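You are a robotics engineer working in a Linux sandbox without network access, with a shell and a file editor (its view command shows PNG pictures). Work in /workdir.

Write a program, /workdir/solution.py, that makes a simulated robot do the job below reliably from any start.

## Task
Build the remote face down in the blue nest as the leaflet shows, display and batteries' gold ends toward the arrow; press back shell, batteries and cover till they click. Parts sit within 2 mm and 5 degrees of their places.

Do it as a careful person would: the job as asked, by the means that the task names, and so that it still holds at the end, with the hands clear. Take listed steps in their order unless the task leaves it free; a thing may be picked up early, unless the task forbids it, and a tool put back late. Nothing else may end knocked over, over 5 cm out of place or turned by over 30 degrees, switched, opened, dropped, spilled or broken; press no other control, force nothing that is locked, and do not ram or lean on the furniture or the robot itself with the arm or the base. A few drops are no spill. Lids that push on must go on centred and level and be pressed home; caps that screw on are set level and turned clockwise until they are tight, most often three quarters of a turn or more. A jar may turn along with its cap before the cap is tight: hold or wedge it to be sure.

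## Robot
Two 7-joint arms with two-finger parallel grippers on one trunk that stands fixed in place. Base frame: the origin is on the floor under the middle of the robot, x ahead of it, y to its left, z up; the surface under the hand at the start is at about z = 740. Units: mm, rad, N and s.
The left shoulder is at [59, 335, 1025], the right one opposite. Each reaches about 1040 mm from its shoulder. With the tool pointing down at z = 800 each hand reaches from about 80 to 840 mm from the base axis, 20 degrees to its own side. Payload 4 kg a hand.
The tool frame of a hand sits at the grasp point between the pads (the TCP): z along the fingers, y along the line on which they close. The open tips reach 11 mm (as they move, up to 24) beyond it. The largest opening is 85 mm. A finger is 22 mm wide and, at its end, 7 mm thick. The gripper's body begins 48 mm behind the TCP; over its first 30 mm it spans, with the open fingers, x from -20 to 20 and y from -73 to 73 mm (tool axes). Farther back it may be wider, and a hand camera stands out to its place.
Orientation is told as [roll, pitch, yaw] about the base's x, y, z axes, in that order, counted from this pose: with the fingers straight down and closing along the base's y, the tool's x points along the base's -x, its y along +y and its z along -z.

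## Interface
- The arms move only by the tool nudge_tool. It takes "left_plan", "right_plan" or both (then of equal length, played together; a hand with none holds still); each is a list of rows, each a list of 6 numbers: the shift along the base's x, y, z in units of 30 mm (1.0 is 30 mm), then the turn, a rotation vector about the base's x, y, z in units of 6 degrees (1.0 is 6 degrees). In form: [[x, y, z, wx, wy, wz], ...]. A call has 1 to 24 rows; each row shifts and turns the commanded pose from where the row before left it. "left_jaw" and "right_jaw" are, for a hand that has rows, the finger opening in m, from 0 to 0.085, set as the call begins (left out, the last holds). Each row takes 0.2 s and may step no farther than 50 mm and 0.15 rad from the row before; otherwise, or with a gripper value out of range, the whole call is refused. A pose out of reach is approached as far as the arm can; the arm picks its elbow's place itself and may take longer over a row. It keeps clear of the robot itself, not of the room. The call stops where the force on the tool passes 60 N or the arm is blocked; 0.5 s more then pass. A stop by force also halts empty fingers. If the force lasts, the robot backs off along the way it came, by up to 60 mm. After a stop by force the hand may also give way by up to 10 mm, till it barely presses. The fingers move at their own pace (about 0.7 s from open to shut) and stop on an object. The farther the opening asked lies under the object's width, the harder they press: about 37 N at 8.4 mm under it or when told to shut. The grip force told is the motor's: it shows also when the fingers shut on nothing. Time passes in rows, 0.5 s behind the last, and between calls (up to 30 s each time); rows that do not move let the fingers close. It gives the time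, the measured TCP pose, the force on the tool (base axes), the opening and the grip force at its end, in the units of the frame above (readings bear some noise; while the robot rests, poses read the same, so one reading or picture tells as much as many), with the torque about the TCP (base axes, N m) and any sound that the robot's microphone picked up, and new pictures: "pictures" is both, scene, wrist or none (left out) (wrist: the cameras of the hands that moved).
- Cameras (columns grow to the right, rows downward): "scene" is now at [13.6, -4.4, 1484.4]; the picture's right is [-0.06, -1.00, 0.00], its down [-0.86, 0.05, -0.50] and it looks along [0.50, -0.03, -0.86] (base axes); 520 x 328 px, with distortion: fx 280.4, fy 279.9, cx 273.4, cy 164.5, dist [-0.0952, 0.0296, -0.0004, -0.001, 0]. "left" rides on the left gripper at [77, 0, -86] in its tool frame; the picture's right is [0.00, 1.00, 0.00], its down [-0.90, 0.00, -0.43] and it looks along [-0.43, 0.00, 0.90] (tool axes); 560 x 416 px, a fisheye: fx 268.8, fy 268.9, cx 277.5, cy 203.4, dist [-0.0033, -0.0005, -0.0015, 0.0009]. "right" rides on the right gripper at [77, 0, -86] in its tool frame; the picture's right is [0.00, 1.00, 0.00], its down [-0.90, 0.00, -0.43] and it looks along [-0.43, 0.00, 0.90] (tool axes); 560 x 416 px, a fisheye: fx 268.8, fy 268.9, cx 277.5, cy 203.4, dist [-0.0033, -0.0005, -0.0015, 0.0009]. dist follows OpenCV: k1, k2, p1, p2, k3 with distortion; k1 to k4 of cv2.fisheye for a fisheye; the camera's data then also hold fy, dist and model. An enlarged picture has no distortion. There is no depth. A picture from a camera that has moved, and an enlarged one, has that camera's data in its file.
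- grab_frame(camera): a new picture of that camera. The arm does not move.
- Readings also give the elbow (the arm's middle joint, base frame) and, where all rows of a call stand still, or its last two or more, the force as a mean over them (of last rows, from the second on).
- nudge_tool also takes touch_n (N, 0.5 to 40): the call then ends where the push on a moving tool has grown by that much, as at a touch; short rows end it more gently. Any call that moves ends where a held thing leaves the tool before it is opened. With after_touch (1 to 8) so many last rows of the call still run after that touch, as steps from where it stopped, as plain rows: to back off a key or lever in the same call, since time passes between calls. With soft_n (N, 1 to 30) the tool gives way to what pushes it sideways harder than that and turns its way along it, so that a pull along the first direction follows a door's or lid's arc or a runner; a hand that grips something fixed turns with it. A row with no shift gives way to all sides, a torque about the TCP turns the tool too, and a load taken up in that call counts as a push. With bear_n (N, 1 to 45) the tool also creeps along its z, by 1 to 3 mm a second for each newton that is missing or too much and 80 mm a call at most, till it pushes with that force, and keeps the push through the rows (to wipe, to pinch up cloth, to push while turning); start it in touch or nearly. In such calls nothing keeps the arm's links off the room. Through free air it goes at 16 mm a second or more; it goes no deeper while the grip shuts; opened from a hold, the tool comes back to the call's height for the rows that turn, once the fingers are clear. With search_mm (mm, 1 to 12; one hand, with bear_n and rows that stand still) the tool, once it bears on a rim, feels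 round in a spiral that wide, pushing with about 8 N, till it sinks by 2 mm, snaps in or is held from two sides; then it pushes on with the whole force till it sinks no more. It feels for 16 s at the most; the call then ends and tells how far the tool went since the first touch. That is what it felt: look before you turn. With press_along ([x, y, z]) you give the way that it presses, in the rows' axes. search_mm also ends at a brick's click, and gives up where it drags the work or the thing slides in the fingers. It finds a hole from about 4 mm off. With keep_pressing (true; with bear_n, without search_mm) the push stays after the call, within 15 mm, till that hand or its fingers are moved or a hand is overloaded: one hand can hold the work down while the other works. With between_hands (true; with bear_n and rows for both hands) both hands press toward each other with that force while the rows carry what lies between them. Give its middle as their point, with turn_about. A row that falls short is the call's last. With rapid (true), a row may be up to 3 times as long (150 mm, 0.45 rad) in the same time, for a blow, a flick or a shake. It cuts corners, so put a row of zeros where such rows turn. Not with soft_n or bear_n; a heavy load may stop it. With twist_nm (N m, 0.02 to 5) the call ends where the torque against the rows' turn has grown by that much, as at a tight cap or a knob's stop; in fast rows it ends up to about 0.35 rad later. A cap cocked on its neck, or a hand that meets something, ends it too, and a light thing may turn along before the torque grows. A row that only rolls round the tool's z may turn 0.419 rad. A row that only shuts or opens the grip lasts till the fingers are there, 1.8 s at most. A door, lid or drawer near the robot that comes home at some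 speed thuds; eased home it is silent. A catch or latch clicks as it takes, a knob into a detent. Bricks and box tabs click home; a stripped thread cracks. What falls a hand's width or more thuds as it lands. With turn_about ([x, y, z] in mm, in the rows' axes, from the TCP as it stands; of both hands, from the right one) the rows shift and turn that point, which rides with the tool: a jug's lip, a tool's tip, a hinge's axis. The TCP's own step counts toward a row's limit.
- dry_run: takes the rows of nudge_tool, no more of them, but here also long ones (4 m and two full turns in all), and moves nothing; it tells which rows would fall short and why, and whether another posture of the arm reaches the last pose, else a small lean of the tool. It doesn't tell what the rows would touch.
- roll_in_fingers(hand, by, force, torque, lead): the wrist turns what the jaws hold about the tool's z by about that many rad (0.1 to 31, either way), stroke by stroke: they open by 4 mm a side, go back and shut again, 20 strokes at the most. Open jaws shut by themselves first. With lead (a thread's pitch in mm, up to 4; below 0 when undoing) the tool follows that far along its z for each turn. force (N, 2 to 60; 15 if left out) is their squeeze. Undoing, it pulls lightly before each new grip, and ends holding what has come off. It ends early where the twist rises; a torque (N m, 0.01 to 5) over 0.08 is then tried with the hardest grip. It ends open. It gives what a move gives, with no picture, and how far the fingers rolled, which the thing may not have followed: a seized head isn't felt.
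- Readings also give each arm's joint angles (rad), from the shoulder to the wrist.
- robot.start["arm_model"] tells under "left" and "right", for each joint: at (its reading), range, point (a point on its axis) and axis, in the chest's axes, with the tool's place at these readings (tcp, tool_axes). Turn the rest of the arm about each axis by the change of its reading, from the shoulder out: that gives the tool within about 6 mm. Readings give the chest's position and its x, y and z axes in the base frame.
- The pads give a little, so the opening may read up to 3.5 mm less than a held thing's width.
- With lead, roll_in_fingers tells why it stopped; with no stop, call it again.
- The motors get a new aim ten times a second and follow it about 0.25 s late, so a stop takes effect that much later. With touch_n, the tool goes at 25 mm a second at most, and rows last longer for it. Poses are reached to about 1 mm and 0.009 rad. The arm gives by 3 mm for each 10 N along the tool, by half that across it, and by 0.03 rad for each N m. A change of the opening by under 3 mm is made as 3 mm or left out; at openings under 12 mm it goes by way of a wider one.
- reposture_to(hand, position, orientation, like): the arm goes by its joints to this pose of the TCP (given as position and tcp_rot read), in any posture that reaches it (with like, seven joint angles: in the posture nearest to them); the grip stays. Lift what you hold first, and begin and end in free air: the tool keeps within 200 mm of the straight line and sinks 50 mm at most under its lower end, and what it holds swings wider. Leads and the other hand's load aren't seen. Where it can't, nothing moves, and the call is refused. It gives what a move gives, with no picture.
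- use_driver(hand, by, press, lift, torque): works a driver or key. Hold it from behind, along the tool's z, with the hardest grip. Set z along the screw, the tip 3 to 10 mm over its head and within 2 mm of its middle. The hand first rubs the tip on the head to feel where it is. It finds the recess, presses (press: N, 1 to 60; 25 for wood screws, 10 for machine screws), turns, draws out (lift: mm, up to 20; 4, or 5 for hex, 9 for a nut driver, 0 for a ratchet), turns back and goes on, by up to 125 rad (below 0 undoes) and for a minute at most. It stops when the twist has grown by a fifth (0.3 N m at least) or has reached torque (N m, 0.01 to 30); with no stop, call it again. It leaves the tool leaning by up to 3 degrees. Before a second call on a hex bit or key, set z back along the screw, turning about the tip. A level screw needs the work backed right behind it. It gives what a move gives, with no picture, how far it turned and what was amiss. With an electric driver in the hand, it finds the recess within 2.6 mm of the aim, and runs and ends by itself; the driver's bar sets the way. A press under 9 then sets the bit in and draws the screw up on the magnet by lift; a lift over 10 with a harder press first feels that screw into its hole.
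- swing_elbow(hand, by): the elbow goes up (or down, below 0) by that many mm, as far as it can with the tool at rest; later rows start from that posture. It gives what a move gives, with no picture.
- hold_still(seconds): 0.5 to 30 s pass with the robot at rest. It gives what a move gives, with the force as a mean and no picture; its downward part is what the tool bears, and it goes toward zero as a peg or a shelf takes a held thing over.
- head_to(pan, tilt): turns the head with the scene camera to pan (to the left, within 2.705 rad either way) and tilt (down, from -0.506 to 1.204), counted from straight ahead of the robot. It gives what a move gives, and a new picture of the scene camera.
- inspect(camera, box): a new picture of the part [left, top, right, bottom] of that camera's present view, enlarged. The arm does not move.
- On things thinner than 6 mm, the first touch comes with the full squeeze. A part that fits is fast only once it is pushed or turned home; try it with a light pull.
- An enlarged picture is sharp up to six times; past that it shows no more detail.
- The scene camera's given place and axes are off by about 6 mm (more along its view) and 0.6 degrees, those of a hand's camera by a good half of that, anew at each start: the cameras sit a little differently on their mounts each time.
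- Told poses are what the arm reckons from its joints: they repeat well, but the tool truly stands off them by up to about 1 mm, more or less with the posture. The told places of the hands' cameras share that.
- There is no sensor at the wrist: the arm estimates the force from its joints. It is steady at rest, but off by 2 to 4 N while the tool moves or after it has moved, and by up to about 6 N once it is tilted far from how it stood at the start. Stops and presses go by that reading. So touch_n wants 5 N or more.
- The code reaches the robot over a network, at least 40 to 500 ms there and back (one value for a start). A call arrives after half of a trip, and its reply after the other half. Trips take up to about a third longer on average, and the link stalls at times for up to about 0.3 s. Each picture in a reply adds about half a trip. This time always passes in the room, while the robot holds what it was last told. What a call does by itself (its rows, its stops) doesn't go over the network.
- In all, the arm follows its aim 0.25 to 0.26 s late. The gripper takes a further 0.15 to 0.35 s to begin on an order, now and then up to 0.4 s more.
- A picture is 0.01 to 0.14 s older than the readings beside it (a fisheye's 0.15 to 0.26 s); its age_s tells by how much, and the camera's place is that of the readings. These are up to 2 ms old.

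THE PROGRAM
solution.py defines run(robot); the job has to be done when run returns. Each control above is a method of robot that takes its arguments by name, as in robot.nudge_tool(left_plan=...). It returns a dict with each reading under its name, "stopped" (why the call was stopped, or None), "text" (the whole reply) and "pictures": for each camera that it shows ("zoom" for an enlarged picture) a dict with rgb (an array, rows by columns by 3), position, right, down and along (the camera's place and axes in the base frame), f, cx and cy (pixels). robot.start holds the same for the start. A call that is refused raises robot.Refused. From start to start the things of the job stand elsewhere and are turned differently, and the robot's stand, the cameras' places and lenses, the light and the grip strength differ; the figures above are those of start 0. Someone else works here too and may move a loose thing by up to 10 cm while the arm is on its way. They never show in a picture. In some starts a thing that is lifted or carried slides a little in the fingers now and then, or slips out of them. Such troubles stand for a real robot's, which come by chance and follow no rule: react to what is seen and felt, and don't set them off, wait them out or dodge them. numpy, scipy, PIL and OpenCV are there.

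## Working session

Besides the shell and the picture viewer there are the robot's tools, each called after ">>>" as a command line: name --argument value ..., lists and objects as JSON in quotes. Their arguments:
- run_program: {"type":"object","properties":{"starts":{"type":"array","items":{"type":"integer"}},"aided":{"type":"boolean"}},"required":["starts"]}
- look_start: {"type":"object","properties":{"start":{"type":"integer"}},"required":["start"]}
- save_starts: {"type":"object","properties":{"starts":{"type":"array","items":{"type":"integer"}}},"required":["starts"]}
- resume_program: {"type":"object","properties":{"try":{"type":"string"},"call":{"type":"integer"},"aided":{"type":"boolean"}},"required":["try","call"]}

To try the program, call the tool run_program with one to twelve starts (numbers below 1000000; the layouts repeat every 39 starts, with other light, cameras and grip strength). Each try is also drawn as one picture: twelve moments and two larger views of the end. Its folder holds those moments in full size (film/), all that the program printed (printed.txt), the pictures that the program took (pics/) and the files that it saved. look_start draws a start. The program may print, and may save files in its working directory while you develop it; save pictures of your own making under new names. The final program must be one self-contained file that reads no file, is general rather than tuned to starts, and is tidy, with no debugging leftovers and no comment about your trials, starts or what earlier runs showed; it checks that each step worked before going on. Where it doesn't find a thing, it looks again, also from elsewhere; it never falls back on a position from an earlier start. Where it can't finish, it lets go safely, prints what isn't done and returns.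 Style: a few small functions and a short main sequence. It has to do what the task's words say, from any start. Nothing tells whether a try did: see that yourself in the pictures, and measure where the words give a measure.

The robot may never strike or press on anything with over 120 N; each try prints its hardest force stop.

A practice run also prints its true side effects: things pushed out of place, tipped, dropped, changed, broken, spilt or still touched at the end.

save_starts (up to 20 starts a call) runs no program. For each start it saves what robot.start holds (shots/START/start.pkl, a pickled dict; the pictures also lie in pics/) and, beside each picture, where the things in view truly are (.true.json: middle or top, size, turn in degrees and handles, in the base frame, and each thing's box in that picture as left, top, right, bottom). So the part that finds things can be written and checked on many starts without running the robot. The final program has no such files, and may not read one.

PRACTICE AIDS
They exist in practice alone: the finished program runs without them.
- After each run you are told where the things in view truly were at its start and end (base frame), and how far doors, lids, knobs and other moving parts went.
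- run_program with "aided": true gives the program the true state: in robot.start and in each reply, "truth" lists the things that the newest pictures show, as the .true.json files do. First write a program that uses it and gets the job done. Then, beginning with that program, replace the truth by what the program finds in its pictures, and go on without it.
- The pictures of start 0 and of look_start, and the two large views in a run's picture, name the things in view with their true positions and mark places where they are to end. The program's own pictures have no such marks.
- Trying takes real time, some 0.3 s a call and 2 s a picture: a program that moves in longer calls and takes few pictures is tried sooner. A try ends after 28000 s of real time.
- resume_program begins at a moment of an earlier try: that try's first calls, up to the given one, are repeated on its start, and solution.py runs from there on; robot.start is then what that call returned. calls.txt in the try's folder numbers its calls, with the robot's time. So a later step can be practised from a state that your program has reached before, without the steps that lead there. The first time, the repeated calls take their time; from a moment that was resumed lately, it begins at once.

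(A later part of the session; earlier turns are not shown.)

```bash
cd /workdir && ls && ls dev src && wc -l src/*.py && cat build.sh && cat dev/mkexp.sh
```

```text
__pycache__
build.sh
crop.py
dev
lg.sh
mos.py
pics
refit.py
resid.py
runs
shots
show.py
solution.py
src
start0
truth.py
dev:
aid.py
arm0.py
cal.pkl
chk.py
e_gap.py
e_step.py
e_vise.py
ed.py
elb.py
exp_full.py
exp_ir.py
exp_lift.py
exp_pull.py
exp_survey.py
fake.py
fitdims.py
geo.py
lib0.py
mkexp.sh
mv.py
off.py
overl.py
src_038
src_ctx4
src_ctx5
sum.sh
task_with_pull.py

src:
1_shapes.py
2_vision.py
3_arm.py
4_bench.py
5_task.py
9_debug.py
  243 src/1_shapes.py
  270 src/2_vision.py
  140 src/3_arm.py
  309 src/4_bench.py
  372 src/5_task.py
   95 src/9_debug.py
 1429 total
#!/bin/sh
# build.sh [debug]
cd /workdir && cat src/[1-5]_*.py > solution.py
[ "$1" = debug ] && cat src/9_debug.py >> solution.py
python -m py_compile solution.py && wc -l solution.py
#!/bin/sh
# mkexp.sh FILE : solution.py = source + aid harness + experiment
cd /workdir; cat src/[1-5]_*.py dev/aid.py $1 > solution.py
```

```bash
cd /workdir && cat src/5_task.py
```

```text
# ---------------------------------------------------------------- handling parts


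@dataclass(eq=False)
class Grasp:
    """hand: the hand's pose in the part's frame."""
    arm: Arm
    hand: np.ndarray
    width: float
    cost: float = 0.0


def grip_pose(shape, grip, lean, roll=0.0):
    """The hand's pose in the part's frame, with both fingertips down at the best level."""
    x, y, yaw, width = grip
    hand = pose(x, y, 0, yaw) @ pose(roll=roll) @ pose(pitch=lean) @ pose(-np.clip(lean / 2, -8, 8), 0, tip(width) - 3)
    ends = carried(hand, fingertips(width, width))[:, 2].reshape(2, 4, -1)[:, 0]
    return raised(hand, shape.hold[0] - ends.min(1).max())


def grasps(bench, part, leans=(0, 12, -12, 22, -22, 32, -32)):
    """The ways to take the part where it lies, the best first."""
    found = []
    for grip in part.shape.grips:
        slope = six(part.pose @ pose(yaw=grip[2]))[5]
        for lean, roll in product(leans, (0, -slope / 2, -slope) if abs(slope) > 3 else (0,)):
            hand = part.pose @ grip_pose(part.shape, grip, lean, roll)
            rise = max(0, bench.clash(carried(hand, fingertips(grip[3], grip[3] + 6)), part))
            hand = inv(part.pose) @ raised(hand, rise)
            cost = (8 * (rise / np.ptp(part.shape.hold)) ** 2 + norm(grip[:2]) / 40 + 2 * (lean / 30) ** 2 + 3 * (roll / 8) ** 2
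                    + sum(6 * np.exp(-norm(six(inv(hand) @ tried)) / 20) for tried in part.failed))
            found += [Grasp(arm, hand, grip[3], cost + bench.strain(arm, part.pose @ hand)) for arm in bench.arms]
    return sorted((grasp for grasp in found if grasp.cost < np.inf), key=lambda grasp: grasp.cost)


def setting_cost(bench, part, grasp, goal, drop=0.0):
    """How awkward it is to set the part down at the goal with that grasp."""
    hand = goal @ grasp.hand
    falls = [max(0, bench.clash(finger, part)) for finger in np.split(carried(hand, fingertips(grasp.width, grasp.width + 5)), 2)]
    return bench.strain(grasp.arm, hand) + max(falls) / 2 + 6 * max(0, max(falls) - drop) + 10 * max(0, np.ptp(falls) - 0.8)


def pick(bench, part, grasp):
    """Grips the part, after a last look from right above it."""
    arm = grasp.arm
    part.failed.append(grasp.hand)
    bench.travel(arm, raised(part.pose @ grasp.hand, 40), grasp.width + 22)
    view = arm.look(part.pose[:3, 3], 2 * max(part.shape.size) + 40)
    seen, agreement = best_fit([view], part.shape, part.pose, (1, 1, 0.1, 1, 0.1, 0.1))
    if agreement < 0.35:
        raise Setback(f'the {part.name} has moved')
    hand = seen @ grasp.hand
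    arm.move(raised(hand, 28), opening=grasp.width + 6, rest=3)
    arm.move(raised(hand, 14), raised(hand, -0.7 * min(3, len(part.failed))), step=4, touch_n=7)
    arm.move(opening=grasp.width - (4 if grasp.width > 15 else 8), rest=5)
    if abs(arm.opening - grasp.width + 0.3) > 2:
        let_go(arm, grasp.width + 6)
        raise Setback(f'the grip on the {part.name} missed')
    bench.held = part, grasp
    part.failed.pop()
    held = inv(arm.pose) @ seen
    grasp.hand = inv(pose(y=-carried(held, [*grasp.hand[:2, 3], 0])[1]) @ held)


def carry(bench, goal, height):
    """Lifts the held part gently and brings it over the goal."""
    _, grasp = bench.held
    grasp.arm.move(raised(grasp.arm.aim, 12), step=4)
    bench.travel(grasp.arm, raised(goal @ grasp.hand, height))


def let_go(arm, opening):
    arm.move(opening=opening, rest=4)
    arm.move(raised(arm.aim, 15), step=5)


def release(bench, goal):
    part, grasp = bench.held
    part.pose, bench.held = goal, None
    let_go(grasp.arm, grasp.width + 5)


def lower(bench, goal):
    """Lowers the held part onto the goal and lets go. If the fingers land first, they are eased off before they open."""
    _, grasp = bench.held
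    arm, hand = grasp.arm, goal @ grasp.hand
    arm.move(raised(hand, -3), step=2, touch_n=6)
    if arm.pose[2, 3] > hand[2, 3] + 2:
        arm.move(raised(hand, arm.pose[2, 3] - hand[2, 3] + 1))
    release(bench, goal)


def slot_in(bench, goal):
    """Lowers the held window into its slot; where it meets the rim, lifts it and tries a little to the side."""
    part, grasp = bench.held
    for x, y in [(0, 0)] + sorted(product((0, 0.6, -0.6, 1.2, -1.2), (0, 0.7, -0.7)), key=norm):
        hand = pose(x, y) @ goal @ grasp.hand
        for _ in range(2):
            grasp.arm.move(raised(hand, 4.5), step=4, rest=2)
        grasp.arm.move(raised(hand, -2), step=2, touch_n=6)
        if grasp.arm.pose[2, 3] < hand[2, 3] + 1.3:
            return release(bench, goal)
    raise Setback(f'the {part.name} did not go into its slot')


def measure_grip(bench):
    """Sees how the held part sits in the fingers. Gives the view, with the part blanked."""
    part, grasp = bench.held
    shape, guess = part.shape, grasp.arm.pose @ inv(grasp.hand)
    along, aside, _ = abs(carried(inv(grasp.hand), shape.edges[:, :3])).T
    squash = 1 - abs(grasp.hand[:2, 1]) * max(0, 1 - grasp.arm.opening / grasp.width) * (shape is KEYPAD)
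    view = grasp.arm.look(guess[:3, 3], 200)
    free = ((along > 16) | (aside < grasp.width / 2 - 0.7)) & view.shows(carried(guess, shape.edges[:, [0, 1, 3]]))
    shape = replace(shape, edges=shape.edges[free] * [*squash, 1, 1, 1, 1, 1])
    sway = shape.sway / 8
    seen, agreement = fit([view], shape, guess, (2, 1.2, 0.7, 0.5), (1.5, 0.7, 0.3, 1.5, sway, sway / 2))
    slid, better = fit([view], shape, guess, (8, 5, 3, 2, 1.2, 0.7, 0.5), (6, 2, min(4, max(shape.size) / 15), 8, 6 * sway, 2 * sway))
    if better > agreement + 0.15:
        seen, agreement = slid, better
    if agreement < 0.3:
        raise Setback(f'the {part.name} is not in the fingers as it should be')
    grasp.hand = inv(seen) @ view.hand
    view.blank(shape, seen)
    return view


def insert(bench, seat):
    """Brings the held part over its seat, lines it up by sight and sets it in."""
    part, grasp = bench.held
    goal = raised(seat, part.proud)
    carry(bench, goal, 26)
    for height in (11, 8):
        goal = raised(inv(drift(bench, [measure_grip(bench)])) @ seat, part.proud)
        if setting_cost(bench, part, grasp, goal, part.drop + 2) > 25:
            raise Setback(f'the {part.name} cannot be set in as it is held')
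        grasp.arm.move(raised(goal @ grasp.hand, height), step=8, rest=2)
    (slot_in if part.shape in WINDOWS else lower)(bench, goal)


def free_spots(bench, part, room, yaws=(0, 90, -90, 180)):
    """Level poses on the bare table before the trays, with that much room at the part's sides."""
    length, width, _ = np.add(part.shape.size, (22, room, 0))
    outline = np.array(spots(np.linspace(-length, length, 15), np.linspace(-width, width, 13), 0.5))
    poses = [pose(bench.nest[0, 3] + x, y, TABLE, yaw) for x in range(-305, -120, 35) for y in range(-315, 316, 35) for yaw in yaws]
    return [raised(T, -part.shape.underside[0, 2]) for T in poses if bench.clash(carried(T, outline), part) < 0]


def best_way(bench, part, options, goals, drop=0.0, worth=lambda goal: 0):
    """The cost, grasp and goal that go best together."""
    ways = [(grasp.cost + setting_cost(bench, part, grasp, goal, drop) + worth(goal), grasp, goal) for grasp in options for goal in goals]
    return min(ways, key=lambda way: way[0], default=(np.inf, None, None))


def set_aside(bench, part, goals=None):
    """Moves the part, or the one in the fingers, to one of the goals or any free spot that both arms reach."""
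    def worth(goal):
        return norm(goal[:2, 3] - [450, 0]) / 150 + abs(six(goal)[3]) / 90
    options = [bench.held[1]] if bench.held else grasps(bench, part)[:8]
    for room in (22, 15, 8):
        cost, grasp, goal = best_way(bench, part, options, sorted(goals or free_spots(bench, part, room), key=worth)[:60], 6, worth)
        if cost < np.inf:
            break
        goals = None
    else:
        raise Setback(f'there is no way to move the {part.name} aside')
    if not bench.held:
        pick(bench, part, grasp)
    carry(bench, goal, 22)
    lower(bench, goal)


def fetch(bench, part):
    """Takes the part to its seat; or, if no grasp suits both places, to a spot from where one will."""
    options = grasps(bench, part)
    if norm(bench.offset(part, part.pose)[:3]) < 5 and not any(grasp.cost < 8 + 8 * part.coaxed for grasp in options):
        return coax(bench, part)
    seats = bench.seats(part)
    cost, grasp, goal = best_way(bench, part, options, [raised(seat, part.proud) for seat in seats], part.drop)
    if not options or cost > options[0].cost + 12:
        return set_aside(bench, part)
    pick(bench, part, grasp)
    insert(bench, raised(goal, -part.proud))


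def reach_to_press(bench, point):
    """Brings the shut fingertips of the handier arm over a point. Gives that arm and its pose at the point."""
    ways = [(arm, pose(*point) @ grip_pose(RIM, (0, 0, yaw, 0), lean)) for arm in bench.arms
            for yaw in six(bench.shell)[3] + np.array([0, 180]) for lean in (0, 12, -12, 22, -22, 32, -32)]
    arm, hand = min(ways, key=lambda way: bench.strain(*way) + way[0].distance(way[1]) / 800)
    bench.travel(arm, raised(hand, 25), 0)
    arm.move(raised(hand, 5), step=10, rest=2)
    return arm, hand


def press(bench, part):
    arm, hand = reach_to_press(bench, carried(part.pose, [0, 0, part.shape.size[2]]))
    clicks = arm.clicks
    arm.move(raised(hand, -38), step=2, touch_n=36)
    arm.move(raised(hand, 15), step=6)
    part.clicked |= arm.clicks > clicks
    part.pose = raised(part.pose, -part.proud) if part.clicked else part.pose


def coax(bench, part):
    """Slides a part that lies nearly in its seat the rest of the way, under the fingertips."""
    part.coaxed += 1
    arm, hand = reach_to_press(bench, carried(part.pose, [0, 0, part.shape.size[2]]))
    arm.move(raised(hand, -8), step=2, touch_n=7)
    x, y, _, yaw, _, _ = bench.offset(part, part.pose)
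    pressing = raised(arm.aim, -2.5)
    centre = pose(*pressing[:3, 3])
    arm.move(pressing, pose(-x, -y) @ centre @ pose(yaw=-yaw) @ inv(centre) @ pressing, step=0.7, rest=2)
    arm.move(raised(arm.aim, 20), step=4)
    part.pose = min(bench.seats(part), key=lambda seat: norm(seat - part.pose))


def stand_up(bench, part):
    """Takes the fallen window with the hand lying low on its side, swings it upright and sets it down."""
    def roomy(arm, hand):
        lane = [(32, y, z) for y in range(-70, 71, 20) for z in range(40, 161, 20)]
        return bench.strain(arm, hand) < 9 and bench.clash(carried(hand, lane), part) < 0

    def suits(T):
        return any(roomy(arm, T @ grip_pose(part.shape, grip, 68)) for arm in bench.arms for grip in part.shape.grips)
    options = [grasp for grasp in grasps(bench, part, [68]) if roomy(grasp.arm, part.pose @ grasp.hand)]
    goals = [part.pose @ pose(z=5.7, pitch=pitch) @ pose(z=-2) for pitch in (83, -83)]
    cost, grasp, goal = best_way(bench, part, options, goals, 1)
    if cost > 25:
        return set_aside(bench, part, [T for T in free_spots(bench, part, 22, (90, -90)) if suits(T)])
    upright = part.pose
    pick(bench, part, grasp)
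    carry(bench, goal, 22)
    lower(bench, goal)
    part.shape, part.pose = WINDOW, upright


def untangle(bench, host, display):
    """Lifts a part away from the display, unless the two are wedged into each other."""
    caught = inv(host.pose) @ display.pose
    set_aside(bench, host, free_spots(bench, host, 45))
    if examine(bench, display, host.pose @ caught) and tangled(host, display):
        raise Hopeless(f'the display is wedged in the {host.name}')


# ---------------------------------------------------------------- the job


def lies_on(a, b):
    """Whether a part lies on another."""
    points = carried(inv(b.pose) @ a.pose, a.shape.underside)
    within = (abs(points[:, :2]) < np.subtract(b.shape.size[:2], 1)).all(1)
    return within.any() and points[within, 2].mean() > b.shape.underside[0, 2] + 1


def tangled(host, display):
    """Whether a thin part may be caught in the display."""
    points = carried(inv(host.pose) @ display.pose, display.shape.underside)
    within = (abs(points[:, :2]) < np.subtract(host.shape.size[:2], 1)).all(1)
    return display.shape is DISPLAY and host.shape in (FRONT, BOARD) and within.any()


def on_nest(bench, part):
    return (abs(carried(inv(bench.nest) @ part.pose, part.shape.underside)[:, :2]) < [84, 38]).all(1).any()


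def rides(part, shell):
    return shell.shape is FRONT and norm(six(inv(shell.pose @ part.seat) @ part.pose)[:4]) < 3


def in_the_way(bench, part):
    """A loose part that lies on the nest or on this part or is tangled with it, if there is one."""
    return next((other for other in bench.others(part) if not other.done and not rides(other, part)
                 and (on_nest(bench, other) or lies_on(other, part) or tangled(other, part) or tangled(part, other))), None)


def clear_away(bench, part, blocker):
    locate(bench, blocker)
    if in_the_way(bench, part) is not blocker:
        return
    if tangled(part, blocker):
        untangle(bench, part, blocker)
    elif tangled(blocker, part):
        untangle(bench, blocker, part)
    else:
        set_aside(bench, blocker)


def resting(bench, part):
    """Whether the part lies on its seat, ready to be pressed."""
    x, y, z, yaw, pitch, roll = bench.offset(part, part.pose)
    return np.hypot(x, y) < 2.2 and z < part.proud + 2.5 and abs(yaw) < 4 + 2 * part.shape.rolls and np.hypot(pitch, roll) < 12


def seated(bench, part):
    x, y, z, yaw, pitch, roll = bench.offset(part, part.pose)
    if part.proud:
        return part.clicked and resting(bench, part) and z < part.proud / 2 + 1.5
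    return np.hypot(x, y) < 1.8 and abs(z) < 1.3 and abs(yaw) < 3.5 and np.hypot(pitch, roll) < 4.2


def advance(bench, part):
    """Looks at the part and takes the next action that brings it nearer to its seat."""
    locate(bench, part)
    blocker = in_the_way(bench, part)
    if blocker:
        clear_away(bench, part, blocker)
    elif part.shape is FALLEN_WINDOW:
        stand_up(bench, part)
    elif seated(bench, part):
        part.done = True
        if part.shape in (FRONT, BACK):
            bench.set_shell(part.pose)
    elif part.proud and resting(bench, part):
        press(bench, part)
    else:
        fetch(bench, part)


def recover(bench):
    """After a setback, puts down what is still held and frees the hands."""
    if bench.held:
        part, grasp = bench.held
        part.failed.append(grasp.hand)
        grasp.arm.move(rest=3)
        if grasp.arm.opening > grasp.width - 2.5:
            return set_aside(bench, part)
        x, y, _, yaw, _, _ = six(grasp.arm.pose @ inv(grasp.hand))
        part.pose, bench.held = pose(x, y, TABLE + 6, yaw), None


def attempt(bench, action, *things):
    """Runs an action. Tells whether it went through."""
    try:
        action(bench, *things)
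    except (Setback, bench.robot.Refused) as setback:
        print('Setback:', setback)
        return False
    return True


def build(bench):
    if not any(attempt(bench, take_stock, shift) for shift in (0, 45, -45)):
        raise Hopeless('not everything was found')
    while part := next((part for part in bench.parts if not part.done), None):
        part.tries += 1
        if part.tries > 14:
            raise Hopeless(f'the {part.name} would not go in')
        if attempt(bench, recover):
            attempt(bench, advance, part)


def withdraw(bench):
    """Lets go of what is still held and takes the hands away."""
    if not attempt(bench, recover) and bench.held:
        _, grasp = bench.held
        below = grasp.arm.aim @ inv(grasp.hand)
        attempt(bench, lower, raised(below, TABLE - below[2, 3]))
    for arm in bench.arms if bench.nest is not None else ():
        attempt(bench, Bench.park, arm)


def run(robot):
    bench = Bench(robot)
    try:
        build(bench)
    except Hopeless as reason:
        print('Giving up:', reason)
    withdraw(bench)
    missing = [part.name for part in bench.parts if not part.done]
    print('Not in place: ' + ', '.join(missing) if missing else 'The remote is built.')
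```

```bash
cd /workdir && cat src/3_arm.py src/4_bench.py
```

```text
# ---------------------------------------------------------------- the arms

CRUISE = TABLE + 84     # of the TCP: what hangs from the fingers then clears all parts
MOUNT = pose(-77, 0, 86, 90, 0, 154.5)
BULK = np.array(spots((-20, 20), (-73, 0, 73), 48) + spots((-100, -55), (-28, 28), 68) + spots((-100, -55), (-28, 28), 105)
                + [point for z in (90, 150, 310) for point in spots((-42, 42), (-42, 42), z)], float)


class Setback(Exception):
    """A step did not work; it may after another look."""


class Hopeless(Exception):
    """The job cannot be finished."""


def fingertips(width, opening):
    """Points on the ends of the fingers as they shut from an opening to a width; first one finger's, then the other's."""
    profile = [(-11, 14), (-11, 3), (-10, 0.8), (-8, 0), (-4, 0), (0, 0), (4, 0), (8, 0), (10, 0.8), (11, 3), (11, 14)]
    ys = np.linspace(width / 2 + 0.5, opening / 2 + 7, 4)
    return np.array([(x, side * y, z - tip(width)) for side in (1, -1) for y in ys for x, z in profile])


def sunk(points, T, boxes, margin=1.0):
    """How far the points would have to rise to clear the boxes of a thing at T; below 0 if they are clear."""
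    x, y, z = carried(inv(T), points).T[:, :, None]
    x0, x1, y0, y1, top = boxes.T
    return np.where((x > x0 - margin) & (x < x1 + margin) & (y > y0 - margin) & (y < y1 + margin), top - z, -999).max()


def cruising(T):
    return raised(T, max(0.0, CRUISE - T[2, 3]))


class Arm:
    """One arm with its camera. aim is the pose that it was last told to take; awry, that it needs a new posture."""

    def __init__(self, robot, name):
        self.robot, self.name, self.side = robot, name, 1 if name == 'left' else -1
        self.shoulder = np.array([60.0, 330.0 * self.side, 1025.0])
        self.lens, self.camera_error = robot.start['pictures'][name], np.eye(4)
        self.clicks, self.awry = 0, False
        self.read(robot.start)
        self.aim = self.pose

    def read(self, reply):
        self.pose = pose(*reply[self.name + '_position'], *np.degrees(reply[self.name + '_tcp_rot'])[::-1])
        self.opening = reply[self.name + '_grip_width']
        self.clicks += 'snap' in reply['text'] or 'click' in reply['text']
        self.awry |= reply[self.name + '_joint angles'][5] < 0
        return reply

    def wrist(self, T):
        return carried(T, [0, 0, 309.5]) - self.shoulder

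    def twist(self, T):
        """The wrist's bearing from the shoulder, and the hand's turn from there within the last joint's range."""
        x, y, _ = self.wrist(T)
        bearing = np.degrees(np.arctan2(y, x))
        return bearing, (self.side * (six(T)[3] - bearing) + 18) % 360 - 18

    def reaches(self, T):
        return all(300 < norm(self.wrist(way)) < 724 for way in (T, cruising(T))) and 10 < self.twist(T)[1] < 315

    def elbow(self, T):
        """Where the elbow will be: it swings outward when the hand leans that way or is little twisted."""
        reach = norm(self.wrist(T))
        axis = self.wrist(T) / reach
        out = np.cross([0, 0, self.side], axis) / norm(axis[:2])
        up = np.cross(axis, out) * self.side
        swing = 0.35 * np.arctan2(T[:3, 2] @ out, T[:3, 2] @ up) + np.radians(21 - 0.18 * self.twist(T)[1])
        along = (421 ** 2 - 314 ** 2 + reach ** 2) / (2 * reach)
        return self.shoulder + along * axis + np.sqrt(421 ** 2 - along ** 2) * (np.cos(swing) * up + np.sin(swing) * out)

    def bend(self, T):
        """By how much the hand points lower than the forearm. The wrist cannot be led through 0."""
        forearm = self.shoulder + self.wrist(T) - self.elbow(T)
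        left = np.cross([0, 0, 1], self.wrist(T)) / norm(self.wrist(T)[:2])
        return np.degrees(np.arctan2(np.cross(T[:3, 2], forearm) @ left, -T[:3, 2] @ forearm))

    def unwound(self, T):
        bearing, turn = self.twist(T)
        return np.r_[T[:3, 3], bearing + self.side * turn, six(T)[4:]]

    def distance(self, T):
        return norm(self.unwound(T) - self.unwound(self.aim))

    def unfold(self):
        """Takes a ready posture with the elbow up, from whatever posture the arm is in."""
        self.awry = False
        for x, y, z, yaw in ((400, 270, 1020, 0.17), (430, 150, 1100, 1.6), (450, 300, 1150, 3.0), (330, 330, 1100, 0.5)):
            with suppress(self.robot.Refused):
                self.read(self.robot.reposture_to(hand=self.name, position=[x, y * self.side, z], orientation=[0, 0, yaw * self.side],
                                                  like=[-0.2, 0.25, -0.6, 1.8, 0.15, 1.2, 2.7 - yaw]))
                break
        self.aim = self.pose

    def rows(self, goals, step):
        rows = []
        for here, there in zip([self.aim, *goals], goals):
            start = self.unwound(here)
            way = self.unwound(there) - start
            count = int(np.ceil(max(norm(way[:3]) / step, abs(way[3:]).sum() / 7.5, 0.1)))
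            poses = [pose(*start + np.round(way * i / count, 1)) for i in range(count + 1)]
            rows += [[*(b[:3, 3] - a[:3, 3]) / 30, *Rotation.from_matrix(b[:3, :3] @ a[:3, :3].T).as_rotvec(degrees=True) / 6]
                     for a, b in zip(poses, poses[1:])]
        return rows

    def move(self, *goals, opening=None, step=40.0, rest=0, **settings):
        """Goes through the goals in straight lines. Gives the last reply."""
        rows = self.rows(goals, step) + [[0.0] * 6] * rest
        if opening is not None:
            settings[self.name + '_jaw'] = float(np.clip(opening, 0, 85)) / 1000
        for first in range(0, len(rows), 24):
            reply = self.read(self.robot.nudge_tool(**{self.name + '_plan': rows[first:first + 24]}, **settings))
            if reply['stopped']:
                break
        aim = goals[-1] if goals else self.aim
        off = six(inv(aim) @ self.pose)
        feeling = 'touch_n' in settings
        if reply['stopped'] or not feeling and (norm(off[:3]) > 4 or norm(off[3:]) > 2):
            self.aim = self.pose
        else:
            self.aim = aim if feeling else aim @ pose(*off / 2)
        if not feeling and (reply['stopped'] or norm(off[:3]) > 15 or norm(off[3:]) > 10):
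            self.awry |= not reply['stopped']
            raise Setback(f'the {self.name} arm did not get through: {reply["stopped"]}')
        return reply

    def look(self, target, size):
        """An enlarged picture of a patch round the target."""
        x, y, z = carried(inv(self.pose @ MOUNT), target)
        aside = max(np.hypot(x, y), 1e-6)
        middle = np.array([self.lens['cx'], self.lens['cy']]) + self.lens['f'] * np.arctan2(aside, z) * np.array([x, y]) / aside
        half = np.clip(self.lens['f'] * np.arctan(size / 2 / np.hypot(aside, z)), 47, 165)
        middle = np.clip(middle, half, np.array(self.lens['rgb'].shape[1::-1]) - half)
        reply = self.robot.inspect(camera=self.name, box=[int(v) for v in (*middle - half, *middle + half)])
        return View(reply['pictures']['zoom'], self)


# ---------------------------------------------------------------- the bench


@dataclass(eq=False)
class Part:
    """seat: its place in the front shell's frame. proud: how much higher it rests until it is pressed home.
    drop: how far above its seat the fingers may have to stop. pose: where it was last seen."""
    name: str
    shape: Shape
    seat: np.ndarray
    proud: float = 0.0
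    drop: float = 0.0
    pose: np.ndarray = None
    done: bool = False
    clicked: bool = False
    tries: int = 0
    coaxed: int = 0
    viewpoint: np.ndarray = 0
    failed: list = field(default_factory=list)


class Bench:
    """What is known of the room, and the ways of the arms through it."""

    def __init__(self, robot):
        self.robot, self.arms = robot, [Arm(robot, 'left'), Arm(robot, 'right')]
        self.nest = self.leaflet = self.shell = self.held = None
        self.parts = [
            Part('front shell', FRONT, pose()),
            Part('display', DISPLAY, pose(45.5, 0, 0.7), drop=4),
            Part('keypad', KEYPAD, pose(-13, 0, -0.9), drop=5),
            Part('infrared window', WINDOW, pose(72.3, 0, 2)),
            Part('circuit board', BOARD, pose(-1, 0, 5)),
            Part('back shell', BACK, pose(0, 0, 4.6), proud=2),
            Part('first battery', BATTERY, pose(-46, 12, 14), proud=5),
            Part('second battery', BATTERY, pose(-46, -12, 14), proud=5),
            Part('battery cover', COVER, pose(-45, 0, 15.2), proud=2)]

    def other(self, arm):
        return self.arms[arm is self.arms[0]]

    def others(self, *parts):
        return [other for other in self.parts if other not in parts and other.pose is not None]

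    def seats(self, part):
        return [self.shell @ part.seat @ pose(yaw=yaw) for yaw in ((0, 180) if part.shape.twin else (0,))]

    def offset(self, part, T):
        """How a pose lies relative to the part's seat: x, y, z, yaw, pitch and roll."""
        return min((six(inv(seat) @ T) for seat in self.seats(part)), key=lambda off: abs(off[3]))

    def set_shell(self, T):
        x, y, _, yaw, _, _ = six(T)
        self.shell = pose(x, y, self.nest[2, 3], yaw)

    def clash(self, points, *parts):
        """How far the points would have to rise to clear all but those parts."""
        near = [other for other in self.others(*parts) if norm(points[:, :2] - other.pose[:2, 3], axis=1).min() < 85]
        return max([sunk(points, self.nest, FIXTURES)] + [sunk(points, other.pose, other.shape.boxes) for other in near])

    def intrusion(self, T):
        """How far a hand reaches into the leaflet; below 0 if it is clear."""
        x, y, z = carried(inv(self.leaflet) @ T, np.r_[BULK, spots((-11, 11), (-45, 45), -15)]).T
        return np.min([x - LEAFLET_SLOPE * z, 215 - abs(y), 265 - z], axis=0).max()

    def parking(self, arm):
        return pose(370, 280 * arm.side + self.nest[1, 3] / 2, 1020, 20 * arm.side)

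    def strain(self, arm, T):
        """How awkward a pose is for an arm; infinite if it cannot take it."""
        bulk = carried(T, BULK)
        other = self.parking(self.other(arm))[:2, 3] - [30, 0]
        if not arm.reaches(T) or norm(bulk[:, :2] - other, axis=1).min() < 150 or sunk(bulk, self.nest, FIXTURES, 5) > -8:
            return np.inf
        intrusion, wall = self.intrusion(T), 615 - arm.side * (arm.elbow(T)[1] - self.nest[1, 3])
        if intrusion > -10 or wall < 70 or not (10 < arm.bend(T) < 110 or arm.side * T[1, 2] > 0.85):
            return np.inf
        tight = max(0, intrusion + 35) / 5 + max(0, 130 - wall) / 15 + max(0, norm(arm.wrist(T)) - 690) / 50
        return (tilt(T) / 30) ** 2 + tight - arm.side * T[1, 3] / 1000

    def roomy(self, arm, T):
        """The nearest pose from which the hand can turn all the way round."""
        x, y, z = cruising(T)[:3, 3]
        out = np.array([min(x, self.nest[0, 3] - 40), np.clip(y, self.nest[1, 3] - 330, self.nest[1, 3] + 330)]) - arm.shoulder[:2]
        swing = 310 * np.sin(np.radians(tilt(T)))
        out *= np.clip(norm(out), min(320 + swing, 510), max(700 - swing, 510)) / norm(out)
        return pose(*(arm.shoulder[:2] + out), z, *six(T)[3:])

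    def travel(self, arm, T, opening=None, alone=True):
        """Goes up, across and down to a pose, with the other arm out of the way."""
        if alone:
            self.park(self.other(arm))
        if arm.awry:
            clear = self.roomy(arm, arm.aim)
            arm.move(cruising(arm.aim), raised(clear, max(0, CRUISE + 80 - clear[2, 3])), step=20, touch_n=30)
            arm.unfold()
        start, end = arm.unwound(cruising(arm.aim)), arm.unwound(cruising(T))
        grazing = self.leaflet is not None and max(self.intrusion(pose(*way)) for way in np.linspace(start, end, 20)) > -10
        detour = [self.roomy(arm, arm.aim), self.roomy(arm, T)] if grazing or abs(end[3] - start[3]) > 25 else []
        arm.move(cruising(arm.aim), *detour, cruising(T), T, opening=opening, rest=2)

    def park(self, arm):
        if norm(arm.aim[:3, 3] - self.parking(arm)[:3, 3]) > 10:
            self.travel(arm, self.parking(arm), alone=False)


# ---------------------------------------------------------------- finding things


def plans_of(bench, views):
    """The views from above, for the part of the table that the leaflet does not hide."""
    def allowed(eye, points):
        eye, ends = (carried(inv(bench.leaflet), p) @ [[1, 0, 0], [0, 1, 0], [-LEAFLET_SLOPE, 0, 1]] for p in (eye, points))
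        crossing = eye + (ends - eye) * eye[0] / np.minimum(eye[0] - ends[..., :1], -1)
        hidden = (ends[..., 0] > 0) & (abs(crossing[..., 1]) < 215) & (crossing[..., 2] < 275)
        return ~hidden & (abs(points[..., :2] - bench.nest[:2, 3]) < [390, 600]).all(-1)
    return [Plan(view, allowed) for view in views]


def spot_nest(bench):
    """A first idea of where the nest is, from the head."""
    for pan in (0.0, 0.3, -0.3):
        bench.robot.head_to(pan=pan, tilt=0.87)
        view = View(bench.robot.inspect(camera='scene', box=[150, 44, 390, 284])['pictures']['zoom'])
        for score, T in Plan(view, lambda eye, points: points[..., 0] < 820).search(NEST, 1):
            if score > 0.4:
                bench.nest = pose(*T[:3, 3])
                return
    raise Setback('the nest was not found')


def overlook(bench, arm, point, turn=15):
    """A wide view from high above a point of the table."""
    out = point - arm.shoulder[:2]
    out *= np.clip(norm(out), 300, 580) / norm(out)
    camera = pose(*(out + arm.shoulder[:2]), TABLE + 350, np.degrees(np.arctan2(out[1], out[0])) + turn * arm.side)
    bench.travel(arm, camera @ pose(77, 0, -86), 85)
    return arm.look(carried(camera, [110, 0, -350]), 460)


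def survey(bench, shift=0):
    return [overlook(bench, arm, bench.nest[:2, 3] + [x + shift, (y + shift) * arm.side])
            for arm in bench.arms for x, y in ((-190, 330), (-10, 330), (-10, 110), (-190, 110))]


def spot_leaflet(bench, views):
    """Finds the middle of the leaflet's foot, by the white within its outline."""
    feet = [bench.nest @ pose(x, y, -12, yaw) for x, y, yaw in product(range(80, 230, 7), range(-192, 193, 12), range(-21, 22, 3))]

    def whiteness(inset):
        rim = spots([inset], range(-200, 201, 20), max(0, inset) / LEAFLET_SLOPE)
        rim += [(z * LEAFLET_SLOPE, (210 - inset) * side, z) for z in range(10, 135, 13) for side in (1, -1)]
        points = np.array([carried(foot, rim) for foot in feet])
        shown = [view.shows(points) for view in views]
        white = sum(sample(colour_share(view.tints, 'white'), view.pixels(points)) * mask for view, mask in zip(views, shown))
        return (white / np.maximum(sum(shown), 1)).mean(1)
    scores = whiteness(4) - whiteness(-7)
    if scores.max() < 0.25:
        raise Setback('the leaflet was not found')
    bench.leaflet = feet[scores.argmax()]


def viewpoint(bench, arm, target, turn, aside, distance=175):
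    """A pose from which the hand's camera looks down at a point, leaning toward the shoulder as far as is needed."""
    out = target - arm.shoulder
    frame = pose(*target, np.degrees(np.arctan2(out[1], out[0])))
    hand = pose(yaw=turn * arm.side) @ pose(77 - 0.22 * distance, aside, distance - 86)
    return min((frame @ pose(pitch=-lean) @ hand for lean in range(0, 41, 4)), key=lambda T: bench.strain(arm, T))


def close_views(bench, part, target, size):
    """Two views of a point from side by side: by the arm that has it easiest, but not as the part was last looked at."""
    ways = []
    for arm, turn, middle in product(bench.arms, (30, 105, 180, 255), (0, 45, -45)):
        poses = [viewpoint(bench, arm, target, turn, middle + aside) for aside in (-42, 42)]
        cost = sum(bench.strain(arm, T) for T in poses) + arm.distance(poses[0]) / 400 + abs(middle) / 45
        ways.append((cost + 2 * (norm(poses[0] - part.viewpoint) < 10), arm, poses))
    cost, arm, poses = min(ways, key=lambda way: way[0])
    part.viewpoint, views = poses[0], []
    for T in poses if cost < np.inf else ():
        bench.travel(arm, T, 85)
        views.append(arm.look(target, size))
    return views


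def measure_nest(bench, plans):
    """Sets both hands' cameras right on the nest, and takes the nest's pose from them."""
    found = candidates(plans, NEST)
    if not found:
        raise Setback('the nest was not found')
    x, y, _, yaw, _, _ = six(found[0][1])
    bench.nest, seen = pose(x, y, TABLE + 12, yaw), []
    for arm in bench.arms:
        views = []
        for turn, aside, distance in ((30, 0, 260), (30, -30, 175), (120, 0, 175), (210, 30, 175), (295, 0, 175)):
            T = viewpoint(bench, arm, bench.nest[:3, 3], turn, aside, distance)
            if bench.strain(arm, T) < np.inf:
                bench.travel(arm, T, 85)
                views.append(arm.look(bench.nest[:3, 3], 230))
        seen.append(calibrate(arm, views, bench.nest))
    bench.nest = bench.shell = seen[0] @ pose(*six(inv(seen[0]) @ seen[1]) / 2)


def overlapped(bench, part, T):
    """The other parts within whose outline the middle of a pose lies."""
    return [other for other in bench.others(part) if sunk(T[None, :3, 3], other.pose, other.shape.boxes) > -999]


def doubtful(bench, part, T):
    """Whether what looks like the part at that pose may well be a piece of another loose part."""
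    return part.shape is not DISPLAY and any(not other.done for other in overlapped(bench, part, T))


def leads(bench, part, plans):
    """Where the plans' views may show the part, the likeliest first: score, shape and pose."""
    found = []
    for shape in (WINDOW, FALLEN_WINDOW) if part.shape in WINDOWS else (part.shape,):
        for score, T in candidates(plans, shape):
            within = overlapped(bench, part, T)
            taken = any(other.shape is shape for other in within)
            if not taken and all(norm(T[:3, 3] - lead[2][:3, 3]) > 8 or lead[1] is not shape for lead in found):
                found.append((score / (2 if within and shape is not DISPLAY else 1), shape, T))
    return sorted((lead for lead in found if lead[0] > 0.12), key=lambda lead: -lead[0])


def drift(bench, views):
    """What to apply to poses from these views so that the nest in them comes to lie on the known one."""
    return bench.nest @ inv(fit(views, NEST, bench.nest, (2, 1.2, 0.7, 0.5), (0.7, 0.7, 0.5, 0.2, 0.1, 0.1))[0])


def examine(bench, part, guess):
    """Looks closely where the part should be. Tells whether it was there."""
    at_nest = norm(guess[:2, 3] - bench.nest[:2, 3]) < 85
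    views = close_views(bench, part, (bench.nest if at_nest else guess)[:3, 3], 230 if at_nest else 2 * max(part.shape.size) + 70)
    if not views:
        return False
    if at_nest and part.shape not in (BACK, COVER):
        follow_shell(bench, views)

    def check(shape, T):
        seen = IN_PLACE.get(shape, shape) if norm(bench.offset(part, T)[:4]) < 4 else shape
        T, agreement = best_fit(views, seen, T, (5, 5, seen.bob, 8, seen.sway, seen.sway))
        buried = soft(sunk(carried(T, shape.underside), bench.nest, FIXTURES, -2) - shape.hollow, 2, 4)
        score = agreement * (0.6 + 0.4 * colour_score(views, seen, T)) * (1 - 0.4 * buried)
        return score * (0.8 if doubtful(bench, part, T) else 1) - seen.least, shape, T
    best = check(part.shape, guess)
    if best[0] < 0.28:
        found = leads(bench, part, plans_of(bench, views))[:4]
        best = max([best] + [check(shape, T) for _, shape, T in found], key=lambda lead: lead[0])
    if best[0] < 0:
        return False
    _, part.shape, part.pose = best
    if at_nest:
        part.pose = drift(bench, views) @ part.pose
    return True


def follow_shell(bench, views):
    """Updates where the front shell sits within the play of the nest. If it is gone, the work begins anew."""
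    front, back = (next(part for part in bench.parts if part.shape is shape) for shape in (FRONT, BACK))
    if front.done:
        shape, seat = (BACK, back.seat) if back.done else (RIM, front.seat)
        shift = drift(bench, views)
        T, agreement = fit(views, shape, inv(shift) @ bench.shell @ seat, (1.5, 1, 0.7, 0.5), (1, 1, 0.2, 0.6, 0.05, 0.05))
        if agreement > 0.38:
            bench.set_shell(shift @ T)
        elif not back.done:
            for part in bench.parts:
                part.pose, part.done = None if part.done and part is not front else part.pose, False
            bench.shell = bench.nest
            raise Setback('the front shell has left the nest')


def locate(bench, part):
    """Finds the part: where it was last seen, else round there, else anywhere on the table."""
    last = part.pose
    if last is not None and examine(bench, part, last):
        return
    part.pose = None
    for shift in (0, 60) if last is None else (None, 0, 60):
        if shift is None:
            arm = min(bench.arms, key=lambda arm: norm(arm.shoulder - last[:3, 3]))
            views = [overlook(bench, arm, last[:2, 3] + [-70, y]) for y in (-50, 50)]
        else:
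            views = survey(bench, shift)
        for _, part.shape, T in leads(bench, part, plans_of(bench, views))[:3]:
            if examine(bench, part, T):
                return
    raise Setback(f'the {part.name} was not found')


def take_stock(bench, shift):
    """Finds the nest and all parts."""
    for arm in bench.arms:
        arm.unfold()
    spot_nest(bench)
    views = survey(bench, shift)
    spot_leaflet(bench, views)
    measure_nest(bench, plans_of(bench, views))
    plans, unsure = plans_of(bench, views), []
    for part in sorted(bench.parts, key=lambda part: -part.shape.size[0]):
        score, part.shape, part.pose = (leads(bench, part, plans) or [(0, part.shape, None)])[0]
        if score < 0.3:
            unsure.append(part)
    for part in unsure:
        with suppress(Setback):
            locate(bench, part)
```

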